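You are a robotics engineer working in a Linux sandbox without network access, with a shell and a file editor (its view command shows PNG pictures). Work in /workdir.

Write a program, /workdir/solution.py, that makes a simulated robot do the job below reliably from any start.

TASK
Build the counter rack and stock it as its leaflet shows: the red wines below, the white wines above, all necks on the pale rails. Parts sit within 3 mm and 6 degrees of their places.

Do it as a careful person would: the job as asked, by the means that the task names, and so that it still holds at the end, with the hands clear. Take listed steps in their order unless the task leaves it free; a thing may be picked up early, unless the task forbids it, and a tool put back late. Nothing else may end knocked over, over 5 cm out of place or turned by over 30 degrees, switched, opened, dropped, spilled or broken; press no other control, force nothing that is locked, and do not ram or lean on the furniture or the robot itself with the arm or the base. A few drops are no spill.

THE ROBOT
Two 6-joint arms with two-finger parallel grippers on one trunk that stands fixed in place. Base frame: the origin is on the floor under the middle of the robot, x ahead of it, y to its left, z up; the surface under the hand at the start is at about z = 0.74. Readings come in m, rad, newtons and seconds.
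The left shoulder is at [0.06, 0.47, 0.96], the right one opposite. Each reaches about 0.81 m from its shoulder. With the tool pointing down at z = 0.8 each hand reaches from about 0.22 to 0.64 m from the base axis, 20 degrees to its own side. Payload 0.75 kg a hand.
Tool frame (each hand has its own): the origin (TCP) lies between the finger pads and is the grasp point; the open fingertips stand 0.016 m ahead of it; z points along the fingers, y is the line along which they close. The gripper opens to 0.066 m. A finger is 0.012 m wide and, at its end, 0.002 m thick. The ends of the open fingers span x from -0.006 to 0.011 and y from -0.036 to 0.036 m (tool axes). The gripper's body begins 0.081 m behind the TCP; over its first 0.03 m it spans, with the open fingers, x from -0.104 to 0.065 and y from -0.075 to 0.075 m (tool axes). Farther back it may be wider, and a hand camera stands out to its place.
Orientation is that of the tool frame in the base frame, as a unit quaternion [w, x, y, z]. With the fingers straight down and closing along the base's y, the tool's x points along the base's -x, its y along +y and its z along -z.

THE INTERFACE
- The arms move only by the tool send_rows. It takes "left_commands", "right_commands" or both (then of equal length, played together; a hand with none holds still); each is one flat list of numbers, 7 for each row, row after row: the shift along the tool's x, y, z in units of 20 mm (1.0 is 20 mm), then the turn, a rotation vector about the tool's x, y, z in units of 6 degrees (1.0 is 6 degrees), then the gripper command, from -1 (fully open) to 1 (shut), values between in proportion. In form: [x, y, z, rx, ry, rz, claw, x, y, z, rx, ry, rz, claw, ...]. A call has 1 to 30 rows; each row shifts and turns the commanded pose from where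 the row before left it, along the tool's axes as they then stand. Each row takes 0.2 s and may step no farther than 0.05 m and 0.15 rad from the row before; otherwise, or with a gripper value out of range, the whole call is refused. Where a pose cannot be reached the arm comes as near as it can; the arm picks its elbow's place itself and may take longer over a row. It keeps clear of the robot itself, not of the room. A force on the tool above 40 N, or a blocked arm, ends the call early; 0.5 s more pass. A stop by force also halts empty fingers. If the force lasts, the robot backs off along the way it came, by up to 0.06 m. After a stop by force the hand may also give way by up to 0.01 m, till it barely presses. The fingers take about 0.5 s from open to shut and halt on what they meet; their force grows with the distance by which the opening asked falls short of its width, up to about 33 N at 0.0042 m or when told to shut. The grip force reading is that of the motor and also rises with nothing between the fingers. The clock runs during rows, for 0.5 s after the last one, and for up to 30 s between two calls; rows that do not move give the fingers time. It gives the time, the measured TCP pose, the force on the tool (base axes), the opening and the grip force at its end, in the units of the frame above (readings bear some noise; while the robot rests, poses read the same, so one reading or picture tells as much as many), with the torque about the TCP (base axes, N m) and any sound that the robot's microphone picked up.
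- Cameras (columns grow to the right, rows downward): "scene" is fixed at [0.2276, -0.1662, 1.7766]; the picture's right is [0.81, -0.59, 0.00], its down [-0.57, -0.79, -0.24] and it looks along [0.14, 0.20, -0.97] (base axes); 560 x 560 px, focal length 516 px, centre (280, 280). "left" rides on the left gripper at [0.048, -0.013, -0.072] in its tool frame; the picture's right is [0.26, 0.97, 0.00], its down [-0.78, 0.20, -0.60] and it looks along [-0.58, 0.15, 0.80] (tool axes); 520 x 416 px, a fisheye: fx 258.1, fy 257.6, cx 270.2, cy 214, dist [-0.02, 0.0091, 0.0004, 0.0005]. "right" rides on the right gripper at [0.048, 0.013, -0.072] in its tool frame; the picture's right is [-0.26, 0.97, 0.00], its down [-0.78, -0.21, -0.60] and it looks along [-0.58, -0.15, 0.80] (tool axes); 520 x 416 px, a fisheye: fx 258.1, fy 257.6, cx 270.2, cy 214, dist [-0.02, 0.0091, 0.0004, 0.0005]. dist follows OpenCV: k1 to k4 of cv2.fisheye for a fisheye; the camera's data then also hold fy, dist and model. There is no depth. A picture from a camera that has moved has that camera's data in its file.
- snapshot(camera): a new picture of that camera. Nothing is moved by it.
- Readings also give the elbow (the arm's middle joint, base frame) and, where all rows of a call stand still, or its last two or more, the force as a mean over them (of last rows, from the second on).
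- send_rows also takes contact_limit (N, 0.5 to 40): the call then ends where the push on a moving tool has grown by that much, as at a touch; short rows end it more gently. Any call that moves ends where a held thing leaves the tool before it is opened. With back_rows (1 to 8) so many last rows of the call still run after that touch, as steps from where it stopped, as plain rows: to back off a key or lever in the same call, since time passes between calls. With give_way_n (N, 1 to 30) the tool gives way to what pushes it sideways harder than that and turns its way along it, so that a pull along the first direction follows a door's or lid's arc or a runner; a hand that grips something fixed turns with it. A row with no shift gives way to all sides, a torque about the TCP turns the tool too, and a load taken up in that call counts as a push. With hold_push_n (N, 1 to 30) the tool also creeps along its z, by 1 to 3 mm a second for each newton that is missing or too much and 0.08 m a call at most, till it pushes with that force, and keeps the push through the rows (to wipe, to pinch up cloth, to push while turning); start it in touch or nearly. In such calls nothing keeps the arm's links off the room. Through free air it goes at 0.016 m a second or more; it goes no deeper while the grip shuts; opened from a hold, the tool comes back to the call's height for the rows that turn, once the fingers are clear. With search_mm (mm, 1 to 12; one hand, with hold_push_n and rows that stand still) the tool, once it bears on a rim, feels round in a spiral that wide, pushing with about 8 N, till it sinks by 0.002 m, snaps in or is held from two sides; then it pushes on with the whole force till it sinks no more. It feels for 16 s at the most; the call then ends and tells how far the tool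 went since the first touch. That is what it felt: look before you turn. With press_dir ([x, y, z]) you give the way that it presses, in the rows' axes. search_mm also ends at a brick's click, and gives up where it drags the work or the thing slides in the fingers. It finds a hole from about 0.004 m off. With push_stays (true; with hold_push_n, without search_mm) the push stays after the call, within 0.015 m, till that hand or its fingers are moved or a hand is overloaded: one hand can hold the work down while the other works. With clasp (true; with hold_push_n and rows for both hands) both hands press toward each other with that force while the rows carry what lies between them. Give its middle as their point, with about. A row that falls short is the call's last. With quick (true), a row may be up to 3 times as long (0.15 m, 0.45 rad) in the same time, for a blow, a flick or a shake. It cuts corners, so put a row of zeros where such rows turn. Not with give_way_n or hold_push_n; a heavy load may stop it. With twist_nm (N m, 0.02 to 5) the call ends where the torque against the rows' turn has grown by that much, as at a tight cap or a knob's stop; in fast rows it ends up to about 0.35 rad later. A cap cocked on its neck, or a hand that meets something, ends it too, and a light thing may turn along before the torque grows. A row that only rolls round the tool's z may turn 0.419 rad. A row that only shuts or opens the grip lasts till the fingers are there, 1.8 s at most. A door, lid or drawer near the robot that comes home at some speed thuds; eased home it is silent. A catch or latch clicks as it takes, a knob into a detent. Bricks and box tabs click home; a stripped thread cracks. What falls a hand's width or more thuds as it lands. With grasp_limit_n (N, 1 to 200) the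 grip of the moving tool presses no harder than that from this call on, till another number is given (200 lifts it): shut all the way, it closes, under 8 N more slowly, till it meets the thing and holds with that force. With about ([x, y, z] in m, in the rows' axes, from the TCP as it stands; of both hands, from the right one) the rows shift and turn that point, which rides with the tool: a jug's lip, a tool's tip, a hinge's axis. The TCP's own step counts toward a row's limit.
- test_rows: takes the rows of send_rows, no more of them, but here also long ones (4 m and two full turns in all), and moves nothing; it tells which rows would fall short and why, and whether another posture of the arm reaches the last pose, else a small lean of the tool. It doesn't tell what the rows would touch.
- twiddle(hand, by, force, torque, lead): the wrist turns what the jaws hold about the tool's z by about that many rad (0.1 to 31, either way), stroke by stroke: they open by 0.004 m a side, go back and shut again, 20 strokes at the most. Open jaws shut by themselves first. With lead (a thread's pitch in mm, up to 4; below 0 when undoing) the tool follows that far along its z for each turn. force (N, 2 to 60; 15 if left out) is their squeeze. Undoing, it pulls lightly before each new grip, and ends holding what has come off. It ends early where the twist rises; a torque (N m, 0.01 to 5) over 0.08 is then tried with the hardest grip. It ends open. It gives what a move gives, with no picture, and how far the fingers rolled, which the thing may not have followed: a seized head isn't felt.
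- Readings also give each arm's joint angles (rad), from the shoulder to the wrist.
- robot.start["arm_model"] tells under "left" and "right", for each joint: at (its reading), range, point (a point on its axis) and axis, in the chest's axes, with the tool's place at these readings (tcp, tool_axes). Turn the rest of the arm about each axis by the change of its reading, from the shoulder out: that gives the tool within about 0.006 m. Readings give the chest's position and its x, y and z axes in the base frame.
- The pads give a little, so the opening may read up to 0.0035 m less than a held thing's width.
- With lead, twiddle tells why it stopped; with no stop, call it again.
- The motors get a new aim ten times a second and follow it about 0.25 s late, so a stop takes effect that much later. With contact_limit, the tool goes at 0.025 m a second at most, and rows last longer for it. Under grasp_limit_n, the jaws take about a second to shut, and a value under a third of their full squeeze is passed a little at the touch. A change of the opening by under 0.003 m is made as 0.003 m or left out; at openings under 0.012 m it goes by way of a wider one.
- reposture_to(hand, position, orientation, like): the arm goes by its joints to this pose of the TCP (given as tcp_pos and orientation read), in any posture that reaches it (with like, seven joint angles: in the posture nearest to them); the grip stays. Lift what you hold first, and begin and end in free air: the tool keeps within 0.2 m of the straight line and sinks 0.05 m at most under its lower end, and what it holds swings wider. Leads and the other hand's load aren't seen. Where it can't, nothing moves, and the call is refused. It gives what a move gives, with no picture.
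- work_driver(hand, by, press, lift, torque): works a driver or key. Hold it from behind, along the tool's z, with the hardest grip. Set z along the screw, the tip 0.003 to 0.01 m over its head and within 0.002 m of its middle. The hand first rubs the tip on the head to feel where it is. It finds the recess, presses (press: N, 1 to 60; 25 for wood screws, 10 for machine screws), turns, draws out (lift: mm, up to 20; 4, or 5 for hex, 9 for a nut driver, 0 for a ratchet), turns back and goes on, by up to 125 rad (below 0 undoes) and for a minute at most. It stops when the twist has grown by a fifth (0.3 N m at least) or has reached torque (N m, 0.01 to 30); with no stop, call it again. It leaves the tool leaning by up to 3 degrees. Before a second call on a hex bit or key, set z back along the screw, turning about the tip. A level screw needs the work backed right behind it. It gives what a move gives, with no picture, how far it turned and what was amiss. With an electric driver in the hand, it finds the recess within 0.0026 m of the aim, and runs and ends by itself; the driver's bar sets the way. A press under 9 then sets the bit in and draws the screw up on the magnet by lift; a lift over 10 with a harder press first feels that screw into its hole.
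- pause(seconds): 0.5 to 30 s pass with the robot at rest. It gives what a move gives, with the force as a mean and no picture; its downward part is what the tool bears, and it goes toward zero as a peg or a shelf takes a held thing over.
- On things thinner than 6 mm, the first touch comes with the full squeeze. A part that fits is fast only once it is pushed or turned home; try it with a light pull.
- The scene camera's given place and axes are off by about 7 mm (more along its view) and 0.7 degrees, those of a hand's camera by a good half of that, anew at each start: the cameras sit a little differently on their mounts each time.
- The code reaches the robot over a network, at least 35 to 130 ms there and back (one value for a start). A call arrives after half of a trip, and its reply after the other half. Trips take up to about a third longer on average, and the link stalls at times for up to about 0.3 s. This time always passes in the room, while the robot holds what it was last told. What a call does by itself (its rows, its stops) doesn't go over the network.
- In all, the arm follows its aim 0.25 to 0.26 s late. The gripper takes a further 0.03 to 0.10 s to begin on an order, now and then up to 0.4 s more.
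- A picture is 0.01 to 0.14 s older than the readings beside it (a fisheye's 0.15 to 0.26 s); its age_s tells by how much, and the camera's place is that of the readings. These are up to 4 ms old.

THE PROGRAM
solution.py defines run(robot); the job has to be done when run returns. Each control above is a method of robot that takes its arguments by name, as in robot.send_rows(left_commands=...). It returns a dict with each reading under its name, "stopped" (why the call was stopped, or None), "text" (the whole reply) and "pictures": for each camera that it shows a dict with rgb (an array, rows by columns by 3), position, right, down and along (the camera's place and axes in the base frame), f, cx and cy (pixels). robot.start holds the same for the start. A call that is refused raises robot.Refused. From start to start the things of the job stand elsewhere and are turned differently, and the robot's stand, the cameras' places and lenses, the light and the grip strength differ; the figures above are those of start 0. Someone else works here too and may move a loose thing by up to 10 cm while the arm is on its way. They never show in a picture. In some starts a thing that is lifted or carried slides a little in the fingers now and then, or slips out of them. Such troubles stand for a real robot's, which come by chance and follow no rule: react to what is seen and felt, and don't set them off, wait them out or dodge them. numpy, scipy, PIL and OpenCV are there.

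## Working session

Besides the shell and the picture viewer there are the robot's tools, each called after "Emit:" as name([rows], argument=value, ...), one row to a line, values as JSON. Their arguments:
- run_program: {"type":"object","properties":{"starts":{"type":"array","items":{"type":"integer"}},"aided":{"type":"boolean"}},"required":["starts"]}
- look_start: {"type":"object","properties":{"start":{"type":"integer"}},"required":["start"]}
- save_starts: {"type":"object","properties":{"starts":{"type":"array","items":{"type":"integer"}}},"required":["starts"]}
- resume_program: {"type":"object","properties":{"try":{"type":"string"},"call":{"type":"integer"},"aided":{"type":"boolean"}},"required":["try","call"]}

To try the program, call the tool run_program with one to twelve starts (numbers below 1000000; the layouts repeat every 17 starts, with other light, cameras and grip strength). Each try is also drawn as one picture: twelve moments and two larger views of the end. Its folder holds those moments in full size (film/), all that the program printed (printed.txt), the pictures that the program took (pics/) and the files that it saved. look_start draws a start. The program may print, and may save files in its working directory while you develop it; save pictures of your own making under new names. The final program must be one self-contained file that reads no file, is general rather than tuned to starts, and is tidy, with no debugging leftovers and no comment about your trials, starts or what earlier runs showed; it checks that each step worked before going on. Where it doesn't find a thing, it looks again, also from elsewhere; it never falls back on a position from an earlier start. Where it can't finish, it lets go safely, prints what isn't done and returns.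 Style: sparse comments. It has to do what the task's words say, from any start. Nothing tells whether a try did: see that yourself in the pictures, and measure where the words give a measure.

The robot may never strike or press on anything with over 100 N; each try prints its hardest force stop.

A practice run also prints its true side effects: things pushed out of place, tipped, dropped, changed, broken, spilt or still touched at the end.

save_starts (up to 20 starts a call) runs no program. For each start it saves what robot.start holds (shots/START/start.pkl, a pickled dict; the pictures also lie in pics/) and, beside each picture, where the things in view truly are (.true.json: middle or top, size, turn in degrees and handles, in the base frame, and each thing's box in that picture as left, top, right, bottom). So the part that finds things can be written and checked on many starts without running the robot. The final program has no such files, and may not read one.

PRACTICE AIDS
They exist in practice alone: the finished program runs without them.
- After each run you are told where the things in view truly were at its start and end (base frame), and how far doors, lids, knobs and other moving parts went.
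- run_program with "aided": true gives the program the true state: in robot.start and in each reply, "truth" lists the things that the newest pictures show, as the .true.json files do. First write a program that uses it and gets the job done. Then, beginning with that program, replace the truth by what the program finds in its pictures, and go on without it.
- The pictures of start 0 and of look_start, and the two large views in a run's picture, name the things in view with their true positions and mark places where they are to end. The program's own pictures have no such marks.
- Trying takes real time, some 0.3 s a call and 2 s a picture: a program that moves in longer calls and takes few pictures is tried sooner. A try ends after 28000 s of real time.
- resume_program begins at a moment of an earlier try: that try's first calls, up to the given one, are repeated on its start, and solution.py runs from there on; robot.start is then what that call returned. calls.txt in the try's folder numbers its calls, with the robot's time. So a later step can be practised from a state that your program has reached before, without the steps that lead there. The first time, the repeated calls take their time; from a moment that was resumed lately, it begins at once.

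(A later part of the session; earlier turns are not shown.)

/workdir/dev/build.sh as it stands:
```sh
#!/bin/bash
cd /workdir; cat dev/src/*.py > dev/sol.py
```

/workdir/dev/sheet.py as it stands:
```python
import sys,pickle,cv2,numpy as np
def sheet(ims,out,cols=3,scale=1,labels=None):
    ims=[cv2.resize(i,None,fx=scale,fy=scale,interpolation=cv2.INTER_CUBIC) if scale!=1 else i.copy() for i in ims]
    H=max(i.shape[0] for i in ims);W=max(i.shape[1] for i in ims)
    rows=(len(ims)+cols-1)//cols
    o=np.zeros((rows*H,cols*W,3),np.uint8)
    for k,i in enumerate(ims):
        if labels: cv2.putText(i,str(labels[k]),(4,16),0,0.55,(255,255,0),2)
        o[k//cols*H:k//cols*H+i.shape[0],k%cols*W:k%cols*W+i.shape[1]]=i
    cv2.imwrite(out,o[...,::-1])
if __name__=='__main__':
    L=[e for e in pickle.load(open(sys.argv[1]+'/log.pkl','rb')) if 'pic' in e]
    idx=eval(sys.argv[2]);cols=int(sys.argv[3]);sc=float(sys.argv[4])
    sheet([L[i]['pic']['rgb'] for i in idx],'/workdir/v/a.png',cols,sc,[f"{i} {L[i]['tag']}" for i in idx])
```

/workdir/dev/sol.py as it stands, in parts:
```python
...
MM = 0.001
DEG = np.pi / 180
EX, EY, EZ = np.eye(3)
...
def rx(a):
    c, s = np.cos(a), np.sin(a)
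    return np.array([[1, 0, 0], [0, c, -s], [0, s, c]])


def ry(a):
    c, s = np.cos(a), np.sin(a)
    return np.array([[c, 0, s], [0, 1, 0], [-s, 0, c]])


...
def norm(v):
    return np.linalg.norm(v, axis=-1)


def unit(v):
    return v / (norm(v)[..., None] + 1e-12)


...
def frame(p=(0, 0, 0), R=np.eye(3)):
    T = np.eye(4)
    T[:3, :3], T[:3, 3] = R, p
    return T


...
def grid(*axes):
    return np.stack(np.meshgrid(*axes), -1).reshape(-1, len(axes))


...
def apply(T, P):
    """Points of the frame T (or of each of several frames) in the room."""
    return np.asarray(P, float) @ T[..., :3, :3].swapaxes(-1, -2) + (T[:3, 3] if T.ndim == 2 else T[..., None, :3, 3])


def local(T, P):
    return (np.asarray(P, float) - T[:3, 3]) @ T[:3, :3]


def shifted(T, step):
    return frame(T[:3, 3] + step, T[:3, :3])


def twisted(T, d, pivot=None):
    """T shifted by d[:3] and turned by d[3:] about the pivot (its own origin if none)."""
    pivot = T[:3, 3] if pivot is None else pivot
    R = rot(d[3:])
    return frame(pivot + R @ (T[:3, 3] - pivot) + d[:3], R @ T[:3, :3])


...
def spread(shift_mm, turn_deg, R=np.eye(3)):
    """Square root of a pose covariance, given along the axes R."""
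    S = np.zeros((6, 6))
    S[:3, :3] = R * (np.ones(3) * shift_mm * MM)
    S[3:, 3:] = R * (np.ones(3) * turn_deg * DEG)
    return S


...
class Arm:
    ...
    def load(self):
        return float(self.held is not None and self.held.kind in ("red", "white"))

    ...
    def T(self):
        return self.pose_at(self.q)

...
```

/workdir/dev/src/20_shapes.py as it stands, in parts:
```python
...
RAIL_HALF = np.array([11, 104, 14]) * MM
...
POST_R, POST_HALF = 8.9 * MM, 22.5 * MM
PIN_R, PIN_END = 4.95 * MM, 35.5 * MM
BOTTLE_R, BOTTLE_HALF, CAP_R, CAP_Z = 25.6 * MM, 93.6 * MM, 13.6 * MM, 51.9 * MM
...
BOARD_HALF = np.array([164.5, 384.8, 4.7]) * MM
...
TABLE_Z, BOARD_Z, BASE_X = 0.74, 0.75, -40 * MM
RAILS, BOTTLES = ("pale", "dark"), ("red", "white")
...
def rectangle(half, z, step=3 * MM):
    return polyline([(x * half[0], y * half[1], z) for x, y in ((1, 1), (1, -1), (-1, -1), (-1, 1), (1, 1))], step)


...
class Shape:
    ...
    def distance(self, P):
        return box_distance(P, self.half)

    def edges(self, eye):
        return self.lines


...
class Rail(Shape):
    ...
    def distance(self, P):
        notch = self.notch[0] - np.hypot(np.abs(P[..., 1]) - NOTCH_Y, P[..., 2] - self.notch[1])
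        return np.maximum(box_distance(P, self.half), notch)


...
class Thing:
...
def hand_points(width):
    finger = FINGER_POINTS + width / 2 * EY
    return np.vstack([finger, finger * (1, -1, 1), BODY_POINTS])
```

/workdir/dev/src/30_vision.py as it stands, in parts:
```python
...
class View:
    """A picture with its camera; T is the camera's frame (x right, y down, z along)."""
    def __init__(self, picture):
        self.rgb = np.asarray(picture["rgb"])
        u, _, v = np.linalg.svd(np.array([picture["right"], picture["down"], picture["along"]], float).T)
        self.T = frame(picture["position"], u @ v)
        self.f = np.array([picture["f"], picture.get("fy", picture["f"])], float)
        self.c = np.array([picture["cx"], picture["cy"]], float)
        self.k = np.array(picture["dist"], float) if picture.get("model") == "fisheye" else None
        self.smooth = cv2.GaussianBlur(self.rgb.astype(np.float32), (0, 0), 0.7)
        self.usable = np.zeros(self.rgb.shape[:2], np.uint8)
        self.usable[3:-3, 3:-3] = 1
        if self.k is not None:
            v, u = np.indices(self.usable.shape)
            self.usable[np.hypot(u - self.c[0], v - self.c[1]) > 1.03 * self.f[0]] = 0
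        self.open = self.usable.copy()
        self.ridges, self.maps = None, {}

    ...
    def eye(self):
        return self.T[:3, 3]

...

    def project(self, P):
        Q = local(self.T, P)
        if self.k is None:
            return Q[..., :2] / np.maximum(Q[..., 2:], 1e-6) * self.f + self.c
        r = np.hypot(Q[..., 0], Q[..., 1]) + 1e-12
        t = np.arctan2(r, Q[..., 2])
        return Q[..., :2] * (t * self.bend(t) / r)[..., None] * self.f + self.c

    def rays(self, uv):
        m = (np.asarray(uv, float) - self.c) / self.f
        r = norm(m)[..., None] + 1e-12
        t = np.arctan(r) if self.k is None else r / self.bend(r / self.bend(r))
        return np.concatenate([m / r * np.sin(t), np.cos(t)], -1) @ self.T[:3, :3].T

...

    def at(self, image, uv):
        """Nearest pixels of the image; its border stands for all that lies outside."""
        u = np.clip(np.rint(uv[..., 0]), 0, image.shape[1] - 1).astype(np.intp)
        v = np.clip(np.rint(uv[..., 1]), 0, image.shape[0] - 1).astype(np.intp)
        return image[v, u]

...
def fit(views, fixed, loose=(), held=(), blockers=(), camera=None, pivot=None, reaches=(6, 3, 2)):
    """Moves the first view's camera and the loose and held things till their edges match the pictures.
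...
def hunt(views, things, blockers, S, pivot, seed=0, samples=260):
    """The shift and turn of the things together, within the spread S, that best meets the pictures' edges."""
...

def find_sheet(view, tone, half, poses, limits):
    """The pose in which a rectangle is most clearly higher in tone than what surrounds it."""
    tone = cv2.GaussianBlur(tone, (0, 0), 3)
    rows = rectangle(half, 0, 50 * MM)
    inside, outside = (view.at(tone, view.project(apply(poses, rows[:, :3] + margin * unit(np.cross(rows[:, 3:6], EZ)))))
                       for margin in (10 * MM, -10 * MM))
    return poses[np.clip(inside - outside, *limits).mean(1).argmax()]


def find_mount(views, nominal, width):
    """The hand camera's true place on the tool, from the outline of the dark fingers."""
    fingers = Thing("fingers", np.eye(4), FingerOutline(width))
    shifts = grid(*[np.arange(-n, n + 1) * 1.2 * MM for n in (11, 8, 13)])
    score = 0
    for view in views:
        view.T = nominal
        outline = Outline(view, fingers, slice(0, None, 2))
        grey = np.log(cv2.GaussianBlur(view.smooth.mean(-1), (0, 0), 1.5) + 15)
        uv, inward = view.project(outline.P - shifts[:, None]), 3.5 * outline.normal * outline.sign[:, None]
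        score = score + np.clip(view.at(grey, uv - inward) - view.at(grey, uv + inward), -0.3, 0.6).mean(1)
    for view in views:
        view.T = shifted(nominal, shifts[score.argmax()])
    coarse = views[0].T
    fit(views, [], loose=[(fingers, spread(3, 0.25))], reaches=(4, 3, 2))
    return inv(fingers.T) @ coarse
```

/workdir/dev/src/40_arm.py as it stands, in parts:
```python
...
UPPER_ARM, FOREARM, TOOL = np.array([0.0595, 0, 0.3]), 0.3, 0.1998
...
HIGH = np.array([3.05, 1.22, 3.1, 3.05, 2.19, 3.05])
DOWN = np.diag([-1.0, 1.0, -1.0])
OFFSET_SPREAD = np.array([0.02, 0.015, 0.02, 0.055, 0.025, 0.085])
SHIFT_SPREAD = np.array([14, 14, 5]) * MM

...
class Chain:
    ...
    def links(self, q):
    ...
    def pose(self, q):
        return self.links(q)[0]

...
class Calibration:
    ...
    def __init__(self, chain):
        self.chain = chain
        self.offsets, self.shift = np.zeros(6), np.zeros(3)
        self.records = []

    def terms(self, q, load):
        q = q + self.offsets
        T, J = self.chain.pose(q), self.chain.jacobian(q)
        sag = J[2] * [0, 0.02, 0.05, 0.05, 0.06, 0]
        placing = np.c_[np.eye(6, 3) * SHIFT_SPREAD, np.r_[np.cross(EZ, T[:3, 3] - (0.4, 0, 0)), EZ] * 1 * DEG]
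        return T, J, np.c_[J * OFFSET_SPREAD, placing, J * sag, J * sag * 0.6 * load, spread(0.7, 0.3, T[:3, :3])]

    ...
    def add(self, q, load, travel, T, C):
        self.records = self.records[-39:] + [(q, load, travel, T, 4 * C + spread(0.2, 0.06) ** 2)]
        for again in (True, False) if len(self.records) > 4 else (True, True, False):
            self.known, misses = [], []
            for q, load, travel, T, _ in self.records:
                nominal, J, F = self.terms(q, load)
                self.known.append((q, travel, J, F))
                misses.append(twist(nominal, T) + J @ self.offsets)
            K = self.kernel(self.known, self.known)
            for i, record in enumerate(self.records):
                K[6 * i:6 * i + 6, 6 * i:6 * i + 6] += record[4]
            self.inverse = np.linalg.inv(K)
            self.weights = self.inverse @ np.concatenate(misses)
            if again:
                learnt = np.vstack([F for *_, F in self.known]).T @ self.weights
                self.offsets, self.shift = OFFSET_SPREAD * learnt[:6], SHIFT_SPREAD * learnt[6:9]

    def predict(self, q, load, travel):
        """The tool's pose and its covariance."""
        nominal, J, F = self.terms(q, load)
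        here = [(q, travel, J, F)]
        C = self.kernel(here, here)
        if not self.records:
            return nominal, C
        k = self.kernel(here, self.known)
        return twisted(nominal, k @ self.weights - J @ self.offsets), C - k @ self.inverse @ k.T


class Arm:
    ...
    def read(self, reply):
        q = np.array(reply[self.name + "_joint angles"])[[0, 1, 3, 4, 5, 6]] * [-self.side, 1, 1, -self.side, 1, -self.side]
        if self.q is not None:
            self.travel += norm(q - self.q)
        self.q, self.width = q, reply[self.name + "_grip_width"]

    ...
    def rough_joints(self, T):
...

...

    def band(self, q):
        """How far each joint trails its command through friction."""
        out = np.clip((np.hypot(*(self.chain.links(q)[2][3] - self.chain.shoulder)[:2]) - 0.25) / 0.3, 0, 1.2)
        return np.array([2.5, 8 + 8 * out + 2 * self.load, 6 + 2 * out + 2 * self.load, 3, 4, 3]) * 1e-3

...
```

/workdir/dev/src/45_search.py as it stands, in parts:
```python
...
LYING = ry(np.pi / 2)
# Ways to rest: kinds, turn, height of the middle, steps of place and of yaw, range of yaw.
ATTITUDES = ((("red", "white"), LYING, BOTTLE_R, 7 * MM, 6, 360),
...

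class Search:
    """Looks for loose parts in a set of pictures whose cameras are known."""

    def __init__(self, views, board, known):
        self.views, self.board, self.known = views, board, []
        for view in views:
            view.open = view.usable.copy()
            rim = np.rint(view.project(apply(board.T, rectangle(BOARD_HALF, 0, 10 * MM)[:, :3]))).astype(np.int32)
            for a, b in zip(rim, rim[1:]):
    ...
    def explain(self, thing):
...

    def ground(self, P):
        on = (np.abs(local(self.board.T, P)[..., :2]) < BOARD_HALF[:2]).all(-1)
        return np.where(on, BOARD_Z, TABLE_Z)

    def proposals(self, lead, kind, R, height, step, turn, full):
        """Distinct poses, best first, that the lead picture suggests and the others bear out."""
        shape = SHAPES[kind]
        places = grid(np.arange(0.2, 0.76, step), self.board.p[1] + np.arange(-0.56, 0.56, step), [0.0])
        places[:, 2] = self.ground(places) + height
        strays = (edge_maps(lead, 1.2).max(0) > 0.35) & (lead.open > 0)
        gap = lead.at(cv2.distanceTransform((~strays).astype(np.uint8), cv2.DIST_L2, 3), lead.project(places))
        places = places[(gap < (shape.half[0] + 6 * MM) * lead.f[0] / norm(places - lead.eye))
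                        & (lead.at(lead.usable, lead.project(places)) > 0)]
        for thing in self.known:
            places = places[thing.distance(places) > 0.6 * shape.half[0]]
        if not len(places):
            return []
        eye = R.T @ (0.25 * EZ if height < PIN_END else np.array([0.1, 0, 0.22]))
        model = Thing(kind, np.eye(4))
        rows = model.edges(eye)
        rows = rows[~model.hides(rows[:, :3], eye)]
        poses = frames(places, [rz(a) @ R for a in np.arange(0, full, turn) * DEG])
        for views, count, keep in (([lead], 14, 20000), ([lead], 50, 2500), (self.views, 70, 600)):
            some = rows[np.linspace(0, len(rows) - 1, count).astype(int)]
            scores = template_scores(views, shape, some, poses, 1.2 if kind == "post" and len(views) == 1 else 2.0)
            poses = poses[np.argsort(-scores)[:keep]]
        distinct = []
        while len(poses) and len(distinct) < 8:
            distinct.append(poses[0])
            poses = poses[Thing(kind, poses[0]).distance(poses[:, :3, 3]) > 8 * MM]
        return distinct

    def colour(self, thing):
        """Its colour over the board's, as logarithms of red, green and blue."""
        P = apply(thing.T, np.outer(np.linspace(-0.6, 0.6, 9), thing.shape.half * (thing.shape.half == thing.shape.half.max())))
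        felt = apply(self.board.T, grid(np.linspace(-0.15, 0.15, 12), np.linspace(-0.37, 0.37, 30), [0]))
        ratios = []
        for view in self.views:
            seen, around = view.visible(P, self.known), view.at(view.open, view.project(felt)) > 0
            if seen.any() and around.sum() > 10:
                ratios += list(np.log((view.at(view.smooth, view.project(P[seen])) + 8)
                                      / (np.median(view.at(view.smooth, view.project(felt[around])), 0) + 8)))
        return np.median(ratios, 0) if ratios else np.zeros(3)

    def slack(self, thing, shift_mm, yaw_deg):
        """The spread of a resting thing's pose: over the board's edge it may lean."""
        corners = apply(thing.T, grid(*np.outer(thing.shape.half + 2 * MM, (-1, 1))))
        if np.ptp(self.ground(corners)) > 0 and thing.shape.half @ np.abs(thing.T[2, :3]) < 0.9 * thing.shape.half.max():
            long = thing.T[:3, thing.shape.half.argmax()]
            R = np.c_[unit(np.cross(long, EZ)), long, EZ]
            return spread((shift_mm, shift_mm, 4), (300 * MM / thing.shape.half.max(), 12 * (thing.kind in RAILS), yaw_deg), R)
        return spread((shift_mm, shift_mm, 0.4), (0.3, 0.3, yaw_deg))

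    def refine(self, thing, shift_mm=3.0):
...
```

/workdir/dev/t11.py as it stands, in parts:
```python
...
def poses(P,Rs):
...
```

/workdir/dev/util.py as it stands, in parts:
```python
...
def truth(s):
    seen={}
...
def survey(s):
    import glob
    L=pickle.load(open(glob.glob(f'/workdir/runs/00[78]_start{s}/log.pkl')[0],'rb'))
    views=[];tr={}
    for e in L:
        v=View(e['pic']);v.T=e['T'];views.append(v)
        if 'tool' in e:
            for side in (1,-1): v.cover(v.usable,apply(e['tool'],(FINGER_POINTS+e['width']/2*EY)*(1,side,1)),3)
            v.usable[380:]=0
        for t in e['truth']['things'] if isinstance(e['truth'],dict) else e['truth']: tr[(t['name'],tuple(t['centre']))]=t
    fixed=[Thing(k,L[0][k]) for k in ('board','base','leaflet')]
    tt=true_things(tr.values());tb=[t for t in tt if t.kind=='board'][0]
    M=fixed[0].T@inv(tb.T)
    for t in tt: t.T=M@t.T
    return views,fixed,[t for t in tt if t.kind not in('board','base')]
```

View /workdir/v/a.png

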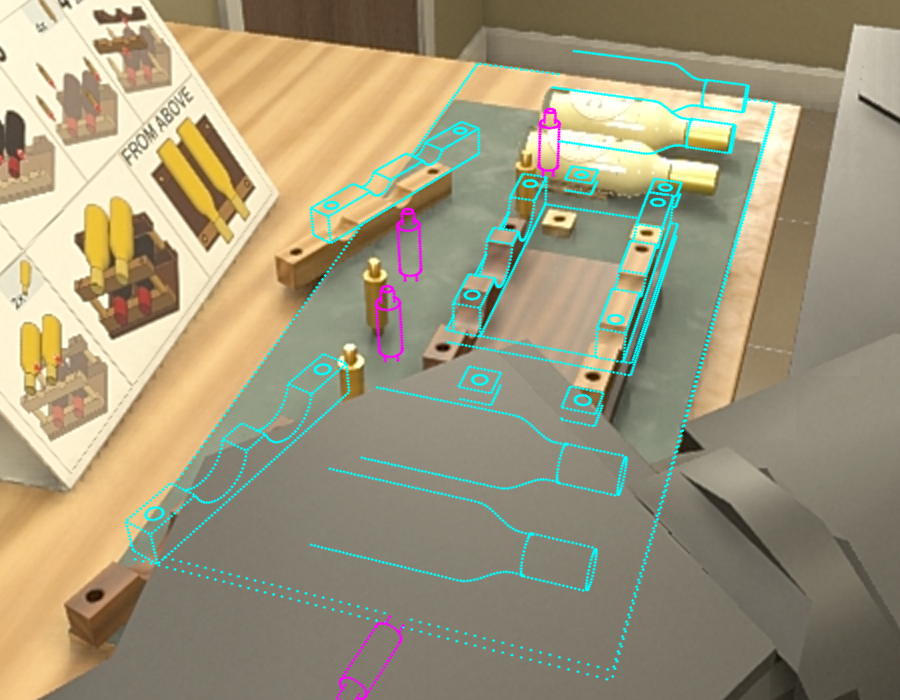

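Emit:
save_starts(starts=[100,101,102,103,104,105,106,107,108,109,110,111,112,113,114,115,116,117,118,119])

```text
shots/100: start.pkl, pics/000_scene.true.json, pics/000_right.true.json, pics/000_left.true.json
shots/101: start.pkl, pics/000_scene.true.json, pics/000_right.true.json, pics/000_left.true.json
shots/102: start.pkl, pics/000_scene.true.json, pics/000_right.true.json, pics/000_left.true.json
shots/103: start.pkl, pics/000_scene.true.json, pics/000_right.true.json, pics/000_left.true.json
shots/104: start.pkl, pics/000_scene.true.json, pics/000_right.true.json, pics/000_left.true.json
shots/105: start.pkl, pics/000_scene.true.json, pics/000_right.true.json, pics/000_left.true.json
shots/106: start.pkl, pics/000_scene.true.json, pics/000_right.true.json, pics/000_left.true.json
shots/107: start.pkl, pics/000_scene.true.json, pics/000_right.true.json, pics/000_left.true.json
shots/108: start.pkl, pics/000_scene.true.json, pics/000_right.true.json, pics/000_left.true.json
shots/109: start.pkl, pics/000_scene.true.json, pics/000_right.true.json, pics/000_left.true.json
shots/110: start.pkl, pics/000_scene.true.json, pics/000_right.true.json, pics/000_left.true.json
shots/111: start.pkl, pics/000_scene.true.json, pics/000_right.true.json, pics/000_left.true.json
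shots/112: start.pkl, pics/000_scene.true.json, pics/000_right.true.json, pics/000_left.true.json
shots/113: start.pkl, pics/000_scene.true.json, pics/000_right.true.json, pics/000_left.true.json
shots/114: start.pkl, pics/000_scene.true.json, pics/000_right.true.json, pics/000_left.true.json
shots/115: start.pkl, pics/000_scene.true.json, pics/000_right.true.json, pics/000_left.true.json
shots/116: start.pkl, pics/000_scene.true.json, pics/000_right.true.json, pics/000_left.true.json
shots/117: start.pkl, pics/000_scene.true.json, pics/000_right.true.json, pics/000_left.true.json
shots/118: start.pkl, pics/000_scene.true.json, pics/000_right.true.json, pics/000_left.true.json
shots/119: start.pkl, pics/000_scene.true.json, pics/000_right.true.json, pics/000_left.true.json
```

Emit:
save_starts(starts=[120,121,122,123,124,125,126,127,128,129,130,131,132,133,134,135,136,137,138,139])

```text
shots/120: start.pkl, pics/000_scene.true.json, pics/000_right.true.json, pics/000_left.true.json
shots/121: start.pkl, pics/000_scene.true.json, pics/000_right.true.json, pics/000_left.true.json
shots/122: start.pkl, pics/000_scene.true.json, pics/000_right.true.json, pics/000_left.true.json
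shots/123: start.pkl, pics/000_scene.true.json, pics/000_right.true.json, pics/000_left.true.json
shots/124: start.pkl, pics/000_scene.true.json, pics/000_right.true.json, pics/000_left.true.json
shots/125: start.pkl, pics/000_scene.true.json, pics/000_right.true.json, pics/000_left.true.json
shots/126: start.pkl, pics/000_scene.true.json, pics/000_right.true.json, pics/000_left.true.json
shots/127: start.pkl, pics/000_scene.true.json, pics/000_right.true.json, pics/000_left.true.json
shots/128: start.pkl, pics/000_scene.true.json, pics/000_right.true.json, pics/000_left.true.json
shots/129: start.pkl, pics/000_scene.true.json, pics/000_right.true.json, pics/000_left.true.json
shots/130: start.pkl, pics/000_scene.true.json, pics/000_right.true.json, pics/000_left.true.json
shots/131: start.pkl, pics/000_scene.true.json, pics/000_right.true.json, pics/000_left.true.json
shots/132: start.pkl, pics/000_scene.true.json, pics/000_right.true.json, pics/000_left.true.json
shots/133: start.pkl, pics/000_scene.true.json, pics/000_right.true.json, pics/000_left.true.json
shots/134: start.pkl, pics/000_scene.true.json, pics/000_right.true.json, pics/000_left.true.json
shots/135: start.pkl, pics/000_scene.true.json, pics/000_right.true.json, pics/000_left.true.json
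shots/136: start.pkl, pics/000_scene.true.json, pics/000_right.true.json, pics/000_left.true.json
shots/137: start.pkl, pics/000_scene.true.json, pics/000_right.true.json, pics/000_left.true.json
shots/138: start.pkl, pics/000_scene.true.json, pics/000_right.true.json, pics/000_left.true.json
shots/139: start.pkl, pics/000_scene.true.json, pics/000_right.true.json, pics/000_left.true.json
```

```bash
cd /workdir && cat > dev/t14.py <<'E'
from util import *
ims=[];lab=[]
for s in range(100,140):
    d=pickle.load(open(f'/workdir/shots/{s}/start.pkl','rb'));v=View(d['pictures']['scene'])
    if v.T[2,2]>-0.88 or v.eye[2]<1.6: print(s,s%17,v.eye.round(2),v.T[:3,2].round(2),v.f[0].round(),v.rgb.shape);ims.append(v.rgb);lab.append(s)
    base=[t for t in truth(s) if 'base' in t['name']];b0=[t for t in truth(s%17) if 'base' in t['name']]
    if base and base[0]['centre']!=b0[0]['centre']: print('differs',s)
for s in range(17,34):
    v=survey(s)[0][0]
    if v.T[2,2]>-0.88 or v.eye[2]<1.6: print(s,s%17,v.eye.round(2),v.T[:3,2].round(2),v.f[0].round());ims.append(v.rgb);lab.append(s)
sheet(ims,'/workdir/v/a.png',4,0.6,lab)
print(sorted(set((tuple(np.round(pickle.load(open(f'/workdir/shots/{s}/start.pkl','rb'))['chest position'],2).tolist())) for s in range(100,140))))
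E
cd dev; python t14.py
```

```text
104 2 [0.25 0.37 1.67] [ 0.15 -0.49 -0.86] 491.0 (560, 560, 3)
108 6 [0.13 0.98 1.55] [ 0.27 -0.76 -0.59] 769.0 (560, 560, 3)
113 11 [0.14 0.62 1.46] [ 0.27 -0.65 -0.71] 556.0 (560, 560, 3)
129 10 [ 0.1  -0.7   1.38] [ 0.44  0.66 -0.6 ] 609.0 (560, 560, 3)
137 1 [-0.09 -0.9   2.27] [ 0.28  0.47 -0.84] 769.0 (560, 560, 3)
22 5 [0.17 0.69 1.37] [ 0.25 -0.74 -0.62] 627.0
25 8 [0.27 1.03 1.54] [ 0.12 -0.82 -0.56] 769.0
28 11 [-0.31  0.81  2.14] [ 0.41 -0.48 -0.77] 769.0
[(0.0, -0.0, 0.96)]
```

View /workdir/v/a.png

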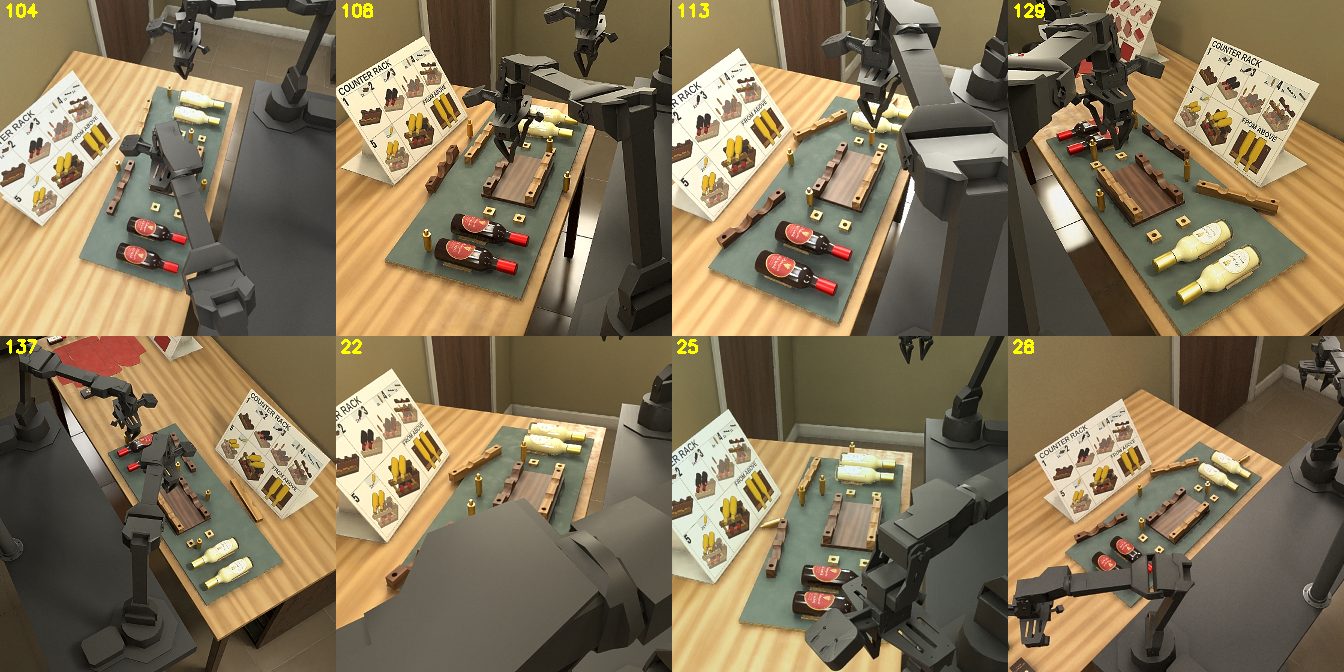

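```bash
cd /workdir
python - <<'E'
p='dev/src/30_vision.py';s=open(p).read()
a=s.index('def find_sheet');b=s.index('def find_mount')
s=s[:a]+'''def find_sheet(views, tone, half, poses, limits):
    """The pose in which a rectangle is most clearly higher in tone than what surrounds it."""
    rows = rectangle(half, 0, 50 * MM)
    inward = 10 * MM * unit(np.cross(rows[:, 3:6], EZ))
    score = 0
    for view in views:
        image = np.where(view.usable, cv2.GaussianBlur(tone(*np.log(view.smooth + 10).transpose(2, 0, 1)), (0, 0), 3), np.nan)
        inside, outside = (view.at(image, view.project(apply(poses, rows[:, :3] + step))) for step in (inward, -inward))
        score = score + np.nansum(np.clip(inside - outside, *limits), 1)
    return poses[score.argmax()]


'''+s[b:]
s=s.replace('''    def project(self, P):
        Q = local(self.T, P)
        if self.k is None:
            return Q[..., :2] / np.maximum(Q[..., 2:], 1e-6) * self.f + self.c
''','''    def project(self, P):
        Q = local(self.T, P)
        if self.k is None:
            return Q[..., :2] / np.maximum(Q[..., 2:], 1e-4) * self.f + self.c
''')
a=s.index('    def rays(self');b=s.index('    def at(self')
s=s[:a]+s[b:]
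s=s.replace('''            self.usable[np.hypot(u - self.c[0], v - self.c[1]) > 1.03 * self.f[0]] = 0
''','''            self.usable[(np.hypot(u - self.c[0], v - self.c[1]) > 1.03 * self.f[0]) | (v > 0.9 * len(v))] = 0
''')
open(p,'w').write(s)

p='dev/src/40_arm.py';s=open(p).read()
s=s.replace("OFFSET_SPREAD = np.array([0.02,","OFFSET_SPREAD = np.array([0.03,").replace("np.array([14, 14, 5]) * MM","np.array([16, 16, 5]) * MM")
s=s.replace("""        placing = np.c_[np.eye(6, 3) * SHIFT_SPREAD, np.r_[np.cross(EZ, T[:3, 3] - (0.4, 0, 0)), EZ] * 1 * DEG]
        return T, J, np.c_[J * OFFSET_SPREAD, placing, J * sag, J * sag * 0.6 * load, spread(0.7, 0.3, T[:3, :3])]""","""        return T, J, np.c_[J * OFFSET_SPREAD, np.eye(6, 3) * SHIFT_SPREAD, J * sag, J * sag * 0.6 * load,
                           spread(0.7, 0.3, T[:3, :3])]""")
s=s.replace("""        self.records = []

    def terms""","""        self.records = []
        self.rest = np.zeros(6)

    def terms""")
s=s.replace("""        self.records = self.records[-39:] + [(q, load, travel, T, 4 * C + spread(0.2, 0.06) ** 2)]
""","""        self.records.append((q, load, travel, T, 4 * C + spread(0.2, 0.06) ** 2))
        if len(self.records) > 36:
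            postures = np.array([record[0] for record in self.records])
            del self.records[(norm(np.diff(postures, axis=0))[:-3] + 0.002 * np.arange(33)).argmin()]
""")
s=s.replace("""                self.offsets, self.shift = OFFSET_SPREAD * learnt[:6], SHIFT_SPREAD * learnt[6:9]
""","""                self.offsets, self.shift = OFFSET_SPREAD * learnt[:6], SHIFT_SPREAD * learnt[6:9]
        self.rest = self.records[-1][4] @ self.weights[-6:]
""")
s=s.replace("""        return twisted(nominal, k @ self.weights - J @ self.offsets), C - k @ self.inverse @ k.T""","""        rest = self.rest * np.exp(-abs(travel - self.records[-1][2]) / 0.4)
        return twisted(nominal, k @ self.weights - J @ self.offsets + rest), C - k @ self.inverse @ k.T""")
s=s.replace("""    def band(self, q):""",'''    def strain(self, T):
        """How awkward the poses are for the arm; infinite if out of reach."""
        q = self.rough_joints(T)
        room = np.stack([(HIGH[1] - 0.03 - q[..., 1]) / 0.06, (q[..., 2] - 0.55) / 0.12, (2.6 - q[..., 2]) / 0.15,
                         (q[..., 4] - 0.2) / 0.15, (2.1 - q[..., 4]) / 0.1, (2.0 - np.abs(q[..., 3])) / 0.3,
                         (2.9 - np.abs(q[..., 5])) / 0.1, (1.7 - np.abs(q[..., 0])) / 0.1], -1)
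        cost = 2 * np.exp(-np.maximum(room, 0)).sum(-1) + 0.1 * q[..., 3] ** 2 + 0.03 * q[..., 5] ** 2
        return np.where(room.min(-1) > 0, cost, np.inf)

    def within_reach(self, T):
        """The pose, drawn toward the shoulder as far as need be."""
        inward = unit((self.chain.shoulder - T[:3, 3] + TOOL * T[:3, 2]) * (1, 1, 0))
        options = np.array([shifted(T, d * inward) for d in np.arange(0, 0.3, 0.01)])
        return options[(self.strain(options) + 0.15 * np.arange(30)).argmin()]

    def limbs(self, q):
        """Clouds of points whose hulls hold the turret, the upper arm, the forearm and the hand."""
        T, _, joints = self.chain.links(q + self.calibration.offsets)
        ball = 55 * MM * unit(grid(*[[-1.0, 0, 1]] * 3))
        ends = (joints[0] - 0.12 * EZ, joints[0], joints[2], joints[3])
        clouds = [np.vstack([a + ball, b + ball]) for a, b in zip(ends, ends[1:])] + [apply(T, hand_points(self.width))]
        return [P + self.calibration.shift for P in clouds]

    def band(self, q):''')
open(p,'w').write(s)

p='dev/src/45_search.py';s=open(p).read()
a=s.index('    def ground(self');b=s.index('    def proposals')
s=s[:a]+s[b:]
a=s.index('    def slack(self')
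s=s[:a]+'''    def refine(self, thing, shift_mm, seed=0):
        S = rest_spread(thing, self.board, shift_mm)
        thing.T = twisted(thing.T, hunt(self.views, [thing], self.known, S, thing.p, seed))
        marks, _ = fit(self.views, [], [(thing, S)], blockers=self.known + [self.board], reaches=(3, 2))
        share, count = marks[thing]
        return share * min(count / 25, 1)

    def judge(self, kinds, T):
        """The part that the pictures show near this pose, and how well they show it."""
        _, green, _ = self.colour(Thing(kinds[0], T))
        kind = kinds[-1] if green < 0 else kinds[0]
        starts = [T]
        if kind in RAILS:
            starts = [shifted(T, s * T[:3, 0]) for s in (0, -7 * MM, 7 * MM)]
            starts += [shifted(T @ frame(R=ry(k * np.pi / 2)), -3 * MM * (k % 2) * EZ) for k in (1, 2, 3)]
        elif kind in BOTTLES:
            starts.append(T @ frame(R=rx(np.pi)))
        things = [Thing(kind, start) for start in starts]
        scores = [self.refine(thing, 3.5, seed) for seed, thing in enumerate(things)]
        thing = things[np.argmax(scores)]
        score = self.refine(thing, 1.5)
        red, green, blue = self.colour(thing)
        if kind == "post":
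            score += 0.15 * np.clip((red - blue - 0.8) / 0.4, -1, 0)
        elif kind in RAILS:
            score += 0.15 * np.clip((red - blue - 0.3) / 0.2, -1, 0)
        elif kind == "white":
            score += 0.12 + 0.2 * np.clip((0.2 - red + blue) / 0.2, -1, 0)
        return score, thing

    def fits_in(self, thing):
        return all(other.distance(thing.spine(0.55)).min() > 0.4 * thing.shape.half.min() for other in self.known)

    def find(self, wanted):
        """Finds as many of the wanted kinds as it can, the large ones first."""
        found = []
        for kinds, attitudes in ATTITUDES:
            missing, doubtful = [kind for kind in wanted if kind in kinds], []

            def take(score, thing, least):
                if score > least and thing.kind in missing and self.fits_in(thing):
                    missing.remove(thing.kind)
                    found.append(thing)
                    self.explain(thing)

            for lead, attitude in itertools.product(self.views, attitudes):
                misses = 0
                for T in self.proposals(lead, kinds[0], *attitude) if missing else []:
                    if missing and misses < 3 and self.fits_in(Thing(kinds[0], T)):
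                        doubtful.append(self.judge(kinds, T))
                        take(*doubtful[-1], 0.56)
                        misses += doubtful[-1][1] not in found
            for option in sorted(doubtful, key=lambda option: -option[0]):
                take(*option, 0.42)
        return found
'''
s=s.replace("self.ground(places)","ground(self.board, places)")
s=s.replace("P = apply(thing.T, np.outer(np.linspace(-0.6, 0.6, 9), thing.shape.half * (thing.shape.half == thing.shape.half.max())))","P = thing.spine(0.6)")
a=s.index('# Ways to rest');b=s.index('class Search')
s=s[:a]+'''# The bright kind first; then ways to rest: turn, height of the middle, steps of place and of yaw, range of yaw.
ATTITUDES = ((("white", "red"), [(LYING, BOTTLE_R, 7 * MM, 6, 360)]),
             (("pale", "dark"), [(np.eye(3), RAIL_HALF[2], 5 * MM, 3, 180)]),
             (("post",), [(np.eye(3), PIN_END, 2.5 * MM, 360, 360), (LYING, POST_R, 4 * MM, 12, 180)]))


def ground(board, P):
    return np.where((np.abs(local(board.T, P)[..., :2]) < BOARD_HALF[:2]).all(-1), BOARD_Z, TABLE_Z)


def rest_spread(thing, board, shift_mm):
    """How far a resting thing may be from its pose. Across the board's edge it may lean."""
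    half = thing.shape.half
    turn = min(shift_mm * MM / half.max() / DEG * 0.8, 8)
    spine = thing.spine(1)
    along = unit(spine[-1] - spine[0])
    if abs(along[2]) > 0.7:
        return spread((shift_mm, shift_mm, 0.4), (0.4, 0.4, 4 * shift_mm * (thing.kind in RAILS)))
    R = np.c_[unit(np.cross(along, EZ)), along, EZ]
    if np.ptp(ground(board, np.vstack([spine + side * half.min() * R[:, 0] for side in (-1, 1)]))) > 0:
        return spread(shift_mm, (turn, 3.5 * shift_mm * (thing.kind in RAILS), turn), R)
    return spread((shift_mm, shift_mm, 0.4), (0.3, 0.3, turn), R)


'''+s[b:]
open(p,'w').write(s)
p='dev/src/20_shapes.py';s=open(p).read()
s=s.replace('''    def edges(self, eye):
        rows = self.shape.edges''','''    def spine(self, share):
        """Points along that share of its length."""
        half = self.shape.half
        return apply(self.T, np.outer(np.linspace(-share, share, 9), half * (half == half.max())))

    def edges(self, eye):
        rows = self.shape.edges''')
open(p,'w').write(s)
p='dev/util.py';s=open(p).read()
s=s.replace("    fixed=[Thing(k,L[0][k]) for k in ('board','base','leaflet')]\n","    fixed=[Thing(k,L[0][k]) for k in ('board','base','leaflet')]\n    if s==22: views=views[1:]\n")
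open(p,'w').write(s)
E
dev/build.sh
cat > dev/t13.py <<'E'
from util import *
for s in map(int,sys.argv[2:]):
    views,(board,base,leaf),tt=survey(s)
    if sys.argv[1]=='hand' and s!=22: views=views[1:]
    S=Search(views,board,[base,leaf]);t0=time.time();log=[]
    j=S.judge
    def judge(k,T):
        r=j(k,T);log.append(r);return r
    S.judge=judge
    found=S.find([t.kind for t in tt]);out=[];worst=0
    def match(th):
        near=min(tt,key=lambda t:norm(t.p-th.p));ax=1 if th.kind in RAILS else 2
        ok=near.kind==th.kind and norm(near.p-th.p)<0.006 and abs(near.T[:3,ax]@th.T[:3,ax])>.96 and (th.kind not in RAILS or abs(near.T[2,2]-th.T[2,2])<.12) and (th.kind not in BOTTLES or th.T[0,2]<0)
        return ok,near
    for th in found:
        ok,near=match(th)
        if not ok: out.append(('WRONG',th.kind,th.p.round(3),near.kind,((th.p-near.p)*1000).round(0),th.T[2,:3].round(2),[round(a,2) for a,b in log if b is th]))
        else: worst=max(worst,norm(near.p-th.p))
    print(s,'%.0fs'%(time.time()-t0),len(found),len(tt),'judged',len(log),'lowest %.2f'%min(a for a,b in log if b in found),'false %.2f'%max([0]+[a for a,b in log if not match(b)[0]]),'err %.1f'%(worst*1000),out)
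E
cd dev; export OMP_NUM_THREADS=1 OPENBLAS_NUM_THREADS=1; (python t13.py all $(seq 17 33) > /tmp/a.txt 2>&1 &) ; python t13.py hand $(seq 17 33) > /tmp/b.txt 2>&1; sleep 5; cat /tmp/a.txt; echo; cat /tmp/b.txt
```

```text
17 5s 10 10 judged 11 lowest 0.64 false 0.32 err 2.8 []
18 29s 10 10 judged 87 lowest 0.53 false 0.58 err 2.9 [('WRONG', 'pale', array([ 0.281, -0.204,  0.739]), 'post', array([-106.,   83.,  -46.]), array([-1.  ,  0.03, -0.06]), [np.float64(0.55)])]
19 4s 10 10 judged 10 lowest 0.61 false 0.00 err 3.0 []
20 4s 10 10 judged 10 lowest 0.67 false 0.00 err 2.4 []
21 4s 10 10 judged 11 lowest 0.57 false 0.15 err 1.9 []
22 8s 10 10 judged 25 lowest 0.56 false 0.64 err 4.8 [('WRONG', 'white', array([ 0.659, -0.016,  0.766]), 'dark', array([ 136., -134.,    2.]), array([-1.,  0.,  0.]), [np.float64(0.56)]), ('WRONG', 'post', array([0.378, 0.257, 0.738]), 'post', array([  1.,   6., -11.]), array([-1.  ,  0.  ,  0.01]), [np.float64(0.64)])]
23 5s 10 10 judged 12 lowest 0.61 false 0.16 err 1.5 []
24 5s 10 10 judged 11 lowest 0.58 false 0.44 err 2.7 []
25 16s 10 10 judged 66 lowest 0.50 false 0.46 err 2.0 []
26 10s 10 10 judged 19 lowest 0.62 false 0.57 err 1.3 []
27 6s 10 10 judged 11 lowest 0.69 false 0.09 err 1.3 []
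28 21s 10 10 judged 67 lowest 0.56 false 0.56 err 1.1 [('WRONG', 'post', array([ 0.369, -0.432,  0.742]), 'post', array([-3., -1., -7.]), array([-1.  , -0.  ,  0.03]), [np.float64(0.56)])]
29 6s 10 10 judged 11 lowest 0.65 false 0.46 err 1.4 []
30 6s 10 10 judged 12 lowest 0.68 false 0.10 err 2.5 []
31 6s 10 10 judged 10 lowest 0.62 false 0.00 err 4.1 []
32 6s 10 10 judged 11 lowest 0.63 false 0.51 err 1.9 []
33 7s 10 10 judged 14 lowest 0.58 false 0.58 err 1.8 [('WRONG', 'post', array([0.404, 0.372, 0.744]), 'post', array([-3.,  1., -5.]), array([-1.  ,  0.  , -0.02]), [np.float64(0.58)])]

17 14s 10 10 judged 40 lowest 0.62 false 0.45 err 2.9 []
18 26s 10 10 judged 91 lowest 0.48 false 0.57 err 1.9 [('WRONG', 'pale', array([ 0.281, -0.236,  0.747]), 'post', array([-106.,   51.,  -38.]), array([-0.98, -0.02, -0.19]), [np.float64(0.56)])]
19 18s 10 10 judged 58 lowest 0.60 false 0.54 err 2.8 []
20 13s 10 10 judged 51 lowest 0.60 false 0.60 err 2.5 [('WRONG', 'pale', array([0.318, 0.054, 0.722]), 'post', array([-24.,  88., -63.]), array([ 1.  ,  0.01, -0.08]), [np.float64(0.6)])]
21 18s 10 10 judged 72 lowest 0.54 false 0.42 err 2.4 []
22 11s 10 10 judged 25 lowest 0.56 false 0.64 err 4.8 [('WRONG', 'white', array([ 0.659, -0.016,  0.766]), 'dark', array([ 136., -134.,    2.]), array([-1.,  0.,  0.]), [np.float64(0.56)]), ('WRONG', 'post', array([0.378, 0.257, 0.738]), 'post', array([  1.,   6., -11.]), array([-1.  ,  0.  ,  0.01]), [np.float64(0.64)])]
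23 15s 10 10 judged 51 lowest 0.62 false 0.54 err 1.9 []
24 22s 10 10 judged 60 lowest 0.56 false 0.51 err 2.9 []
25 20s 10 10 judged 75 lowest 0.47 false 0.70 err 1.5 [('WRONG', 'post', array([0.618, 0.018, 0.747]), 'post', array([ 9.,  2., -5.]), array([-1.  ,  0.  ,  0.07]), [np.float64(0.47)])]
26 12s 10 10 judged 38 lowest 0.58 false 0.58 err 1.3 [('WRONG', 'pale', array([ 0.22 , -0.002,  0.749]), 'post', array([-50., -84., -36.]), array([ 0.99,  0.01, -0.15]), [np.float64(0.58)])]
27 10s 10 10 judged 33 lowest 0.64 false 0.64 err 1.3 [('WRONG', 'pale', array([0.29 , 0.052, 0.733]), 'post', array([-29., 107., -53.]), array([-0.98, -0.01, -0.2 ]), [np.float64(0.64)])]
28 14s 10 10 judged 52 lowest 0.58 false 0.62 err 3.4 []
29 12s 10 10 judged 37 lowest 0.65 false 0.53 err 1.4 []
30 14s 10 10 judged 50 lowest 0.69 false 0.49 err 3.0 []
31 10s 10 10 judged 35 lowest 0.60 false 0.66 err 4.3 [('WRONG', 'pale', array([0.295, 0.203, 0.757]), 'red', array([-131.,    8.,  -18.]), array([ 0.35,  0.02, -0.94]), [np.float64(0.66)])]
32 15s 10 10 judged 49 lowest 0.62 false 0.52 err 1.8 []
33 11s 10 10 judged 31 lowest 0.60 false 0.60 err 1.8 [('WRONG', 'post', array([0.404, 0.373, 0.743]), 'post', array([-3.,  2., -6.]), array([-1.  ,  0.  , -0.02]), [np.float64(0.6)])]
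```

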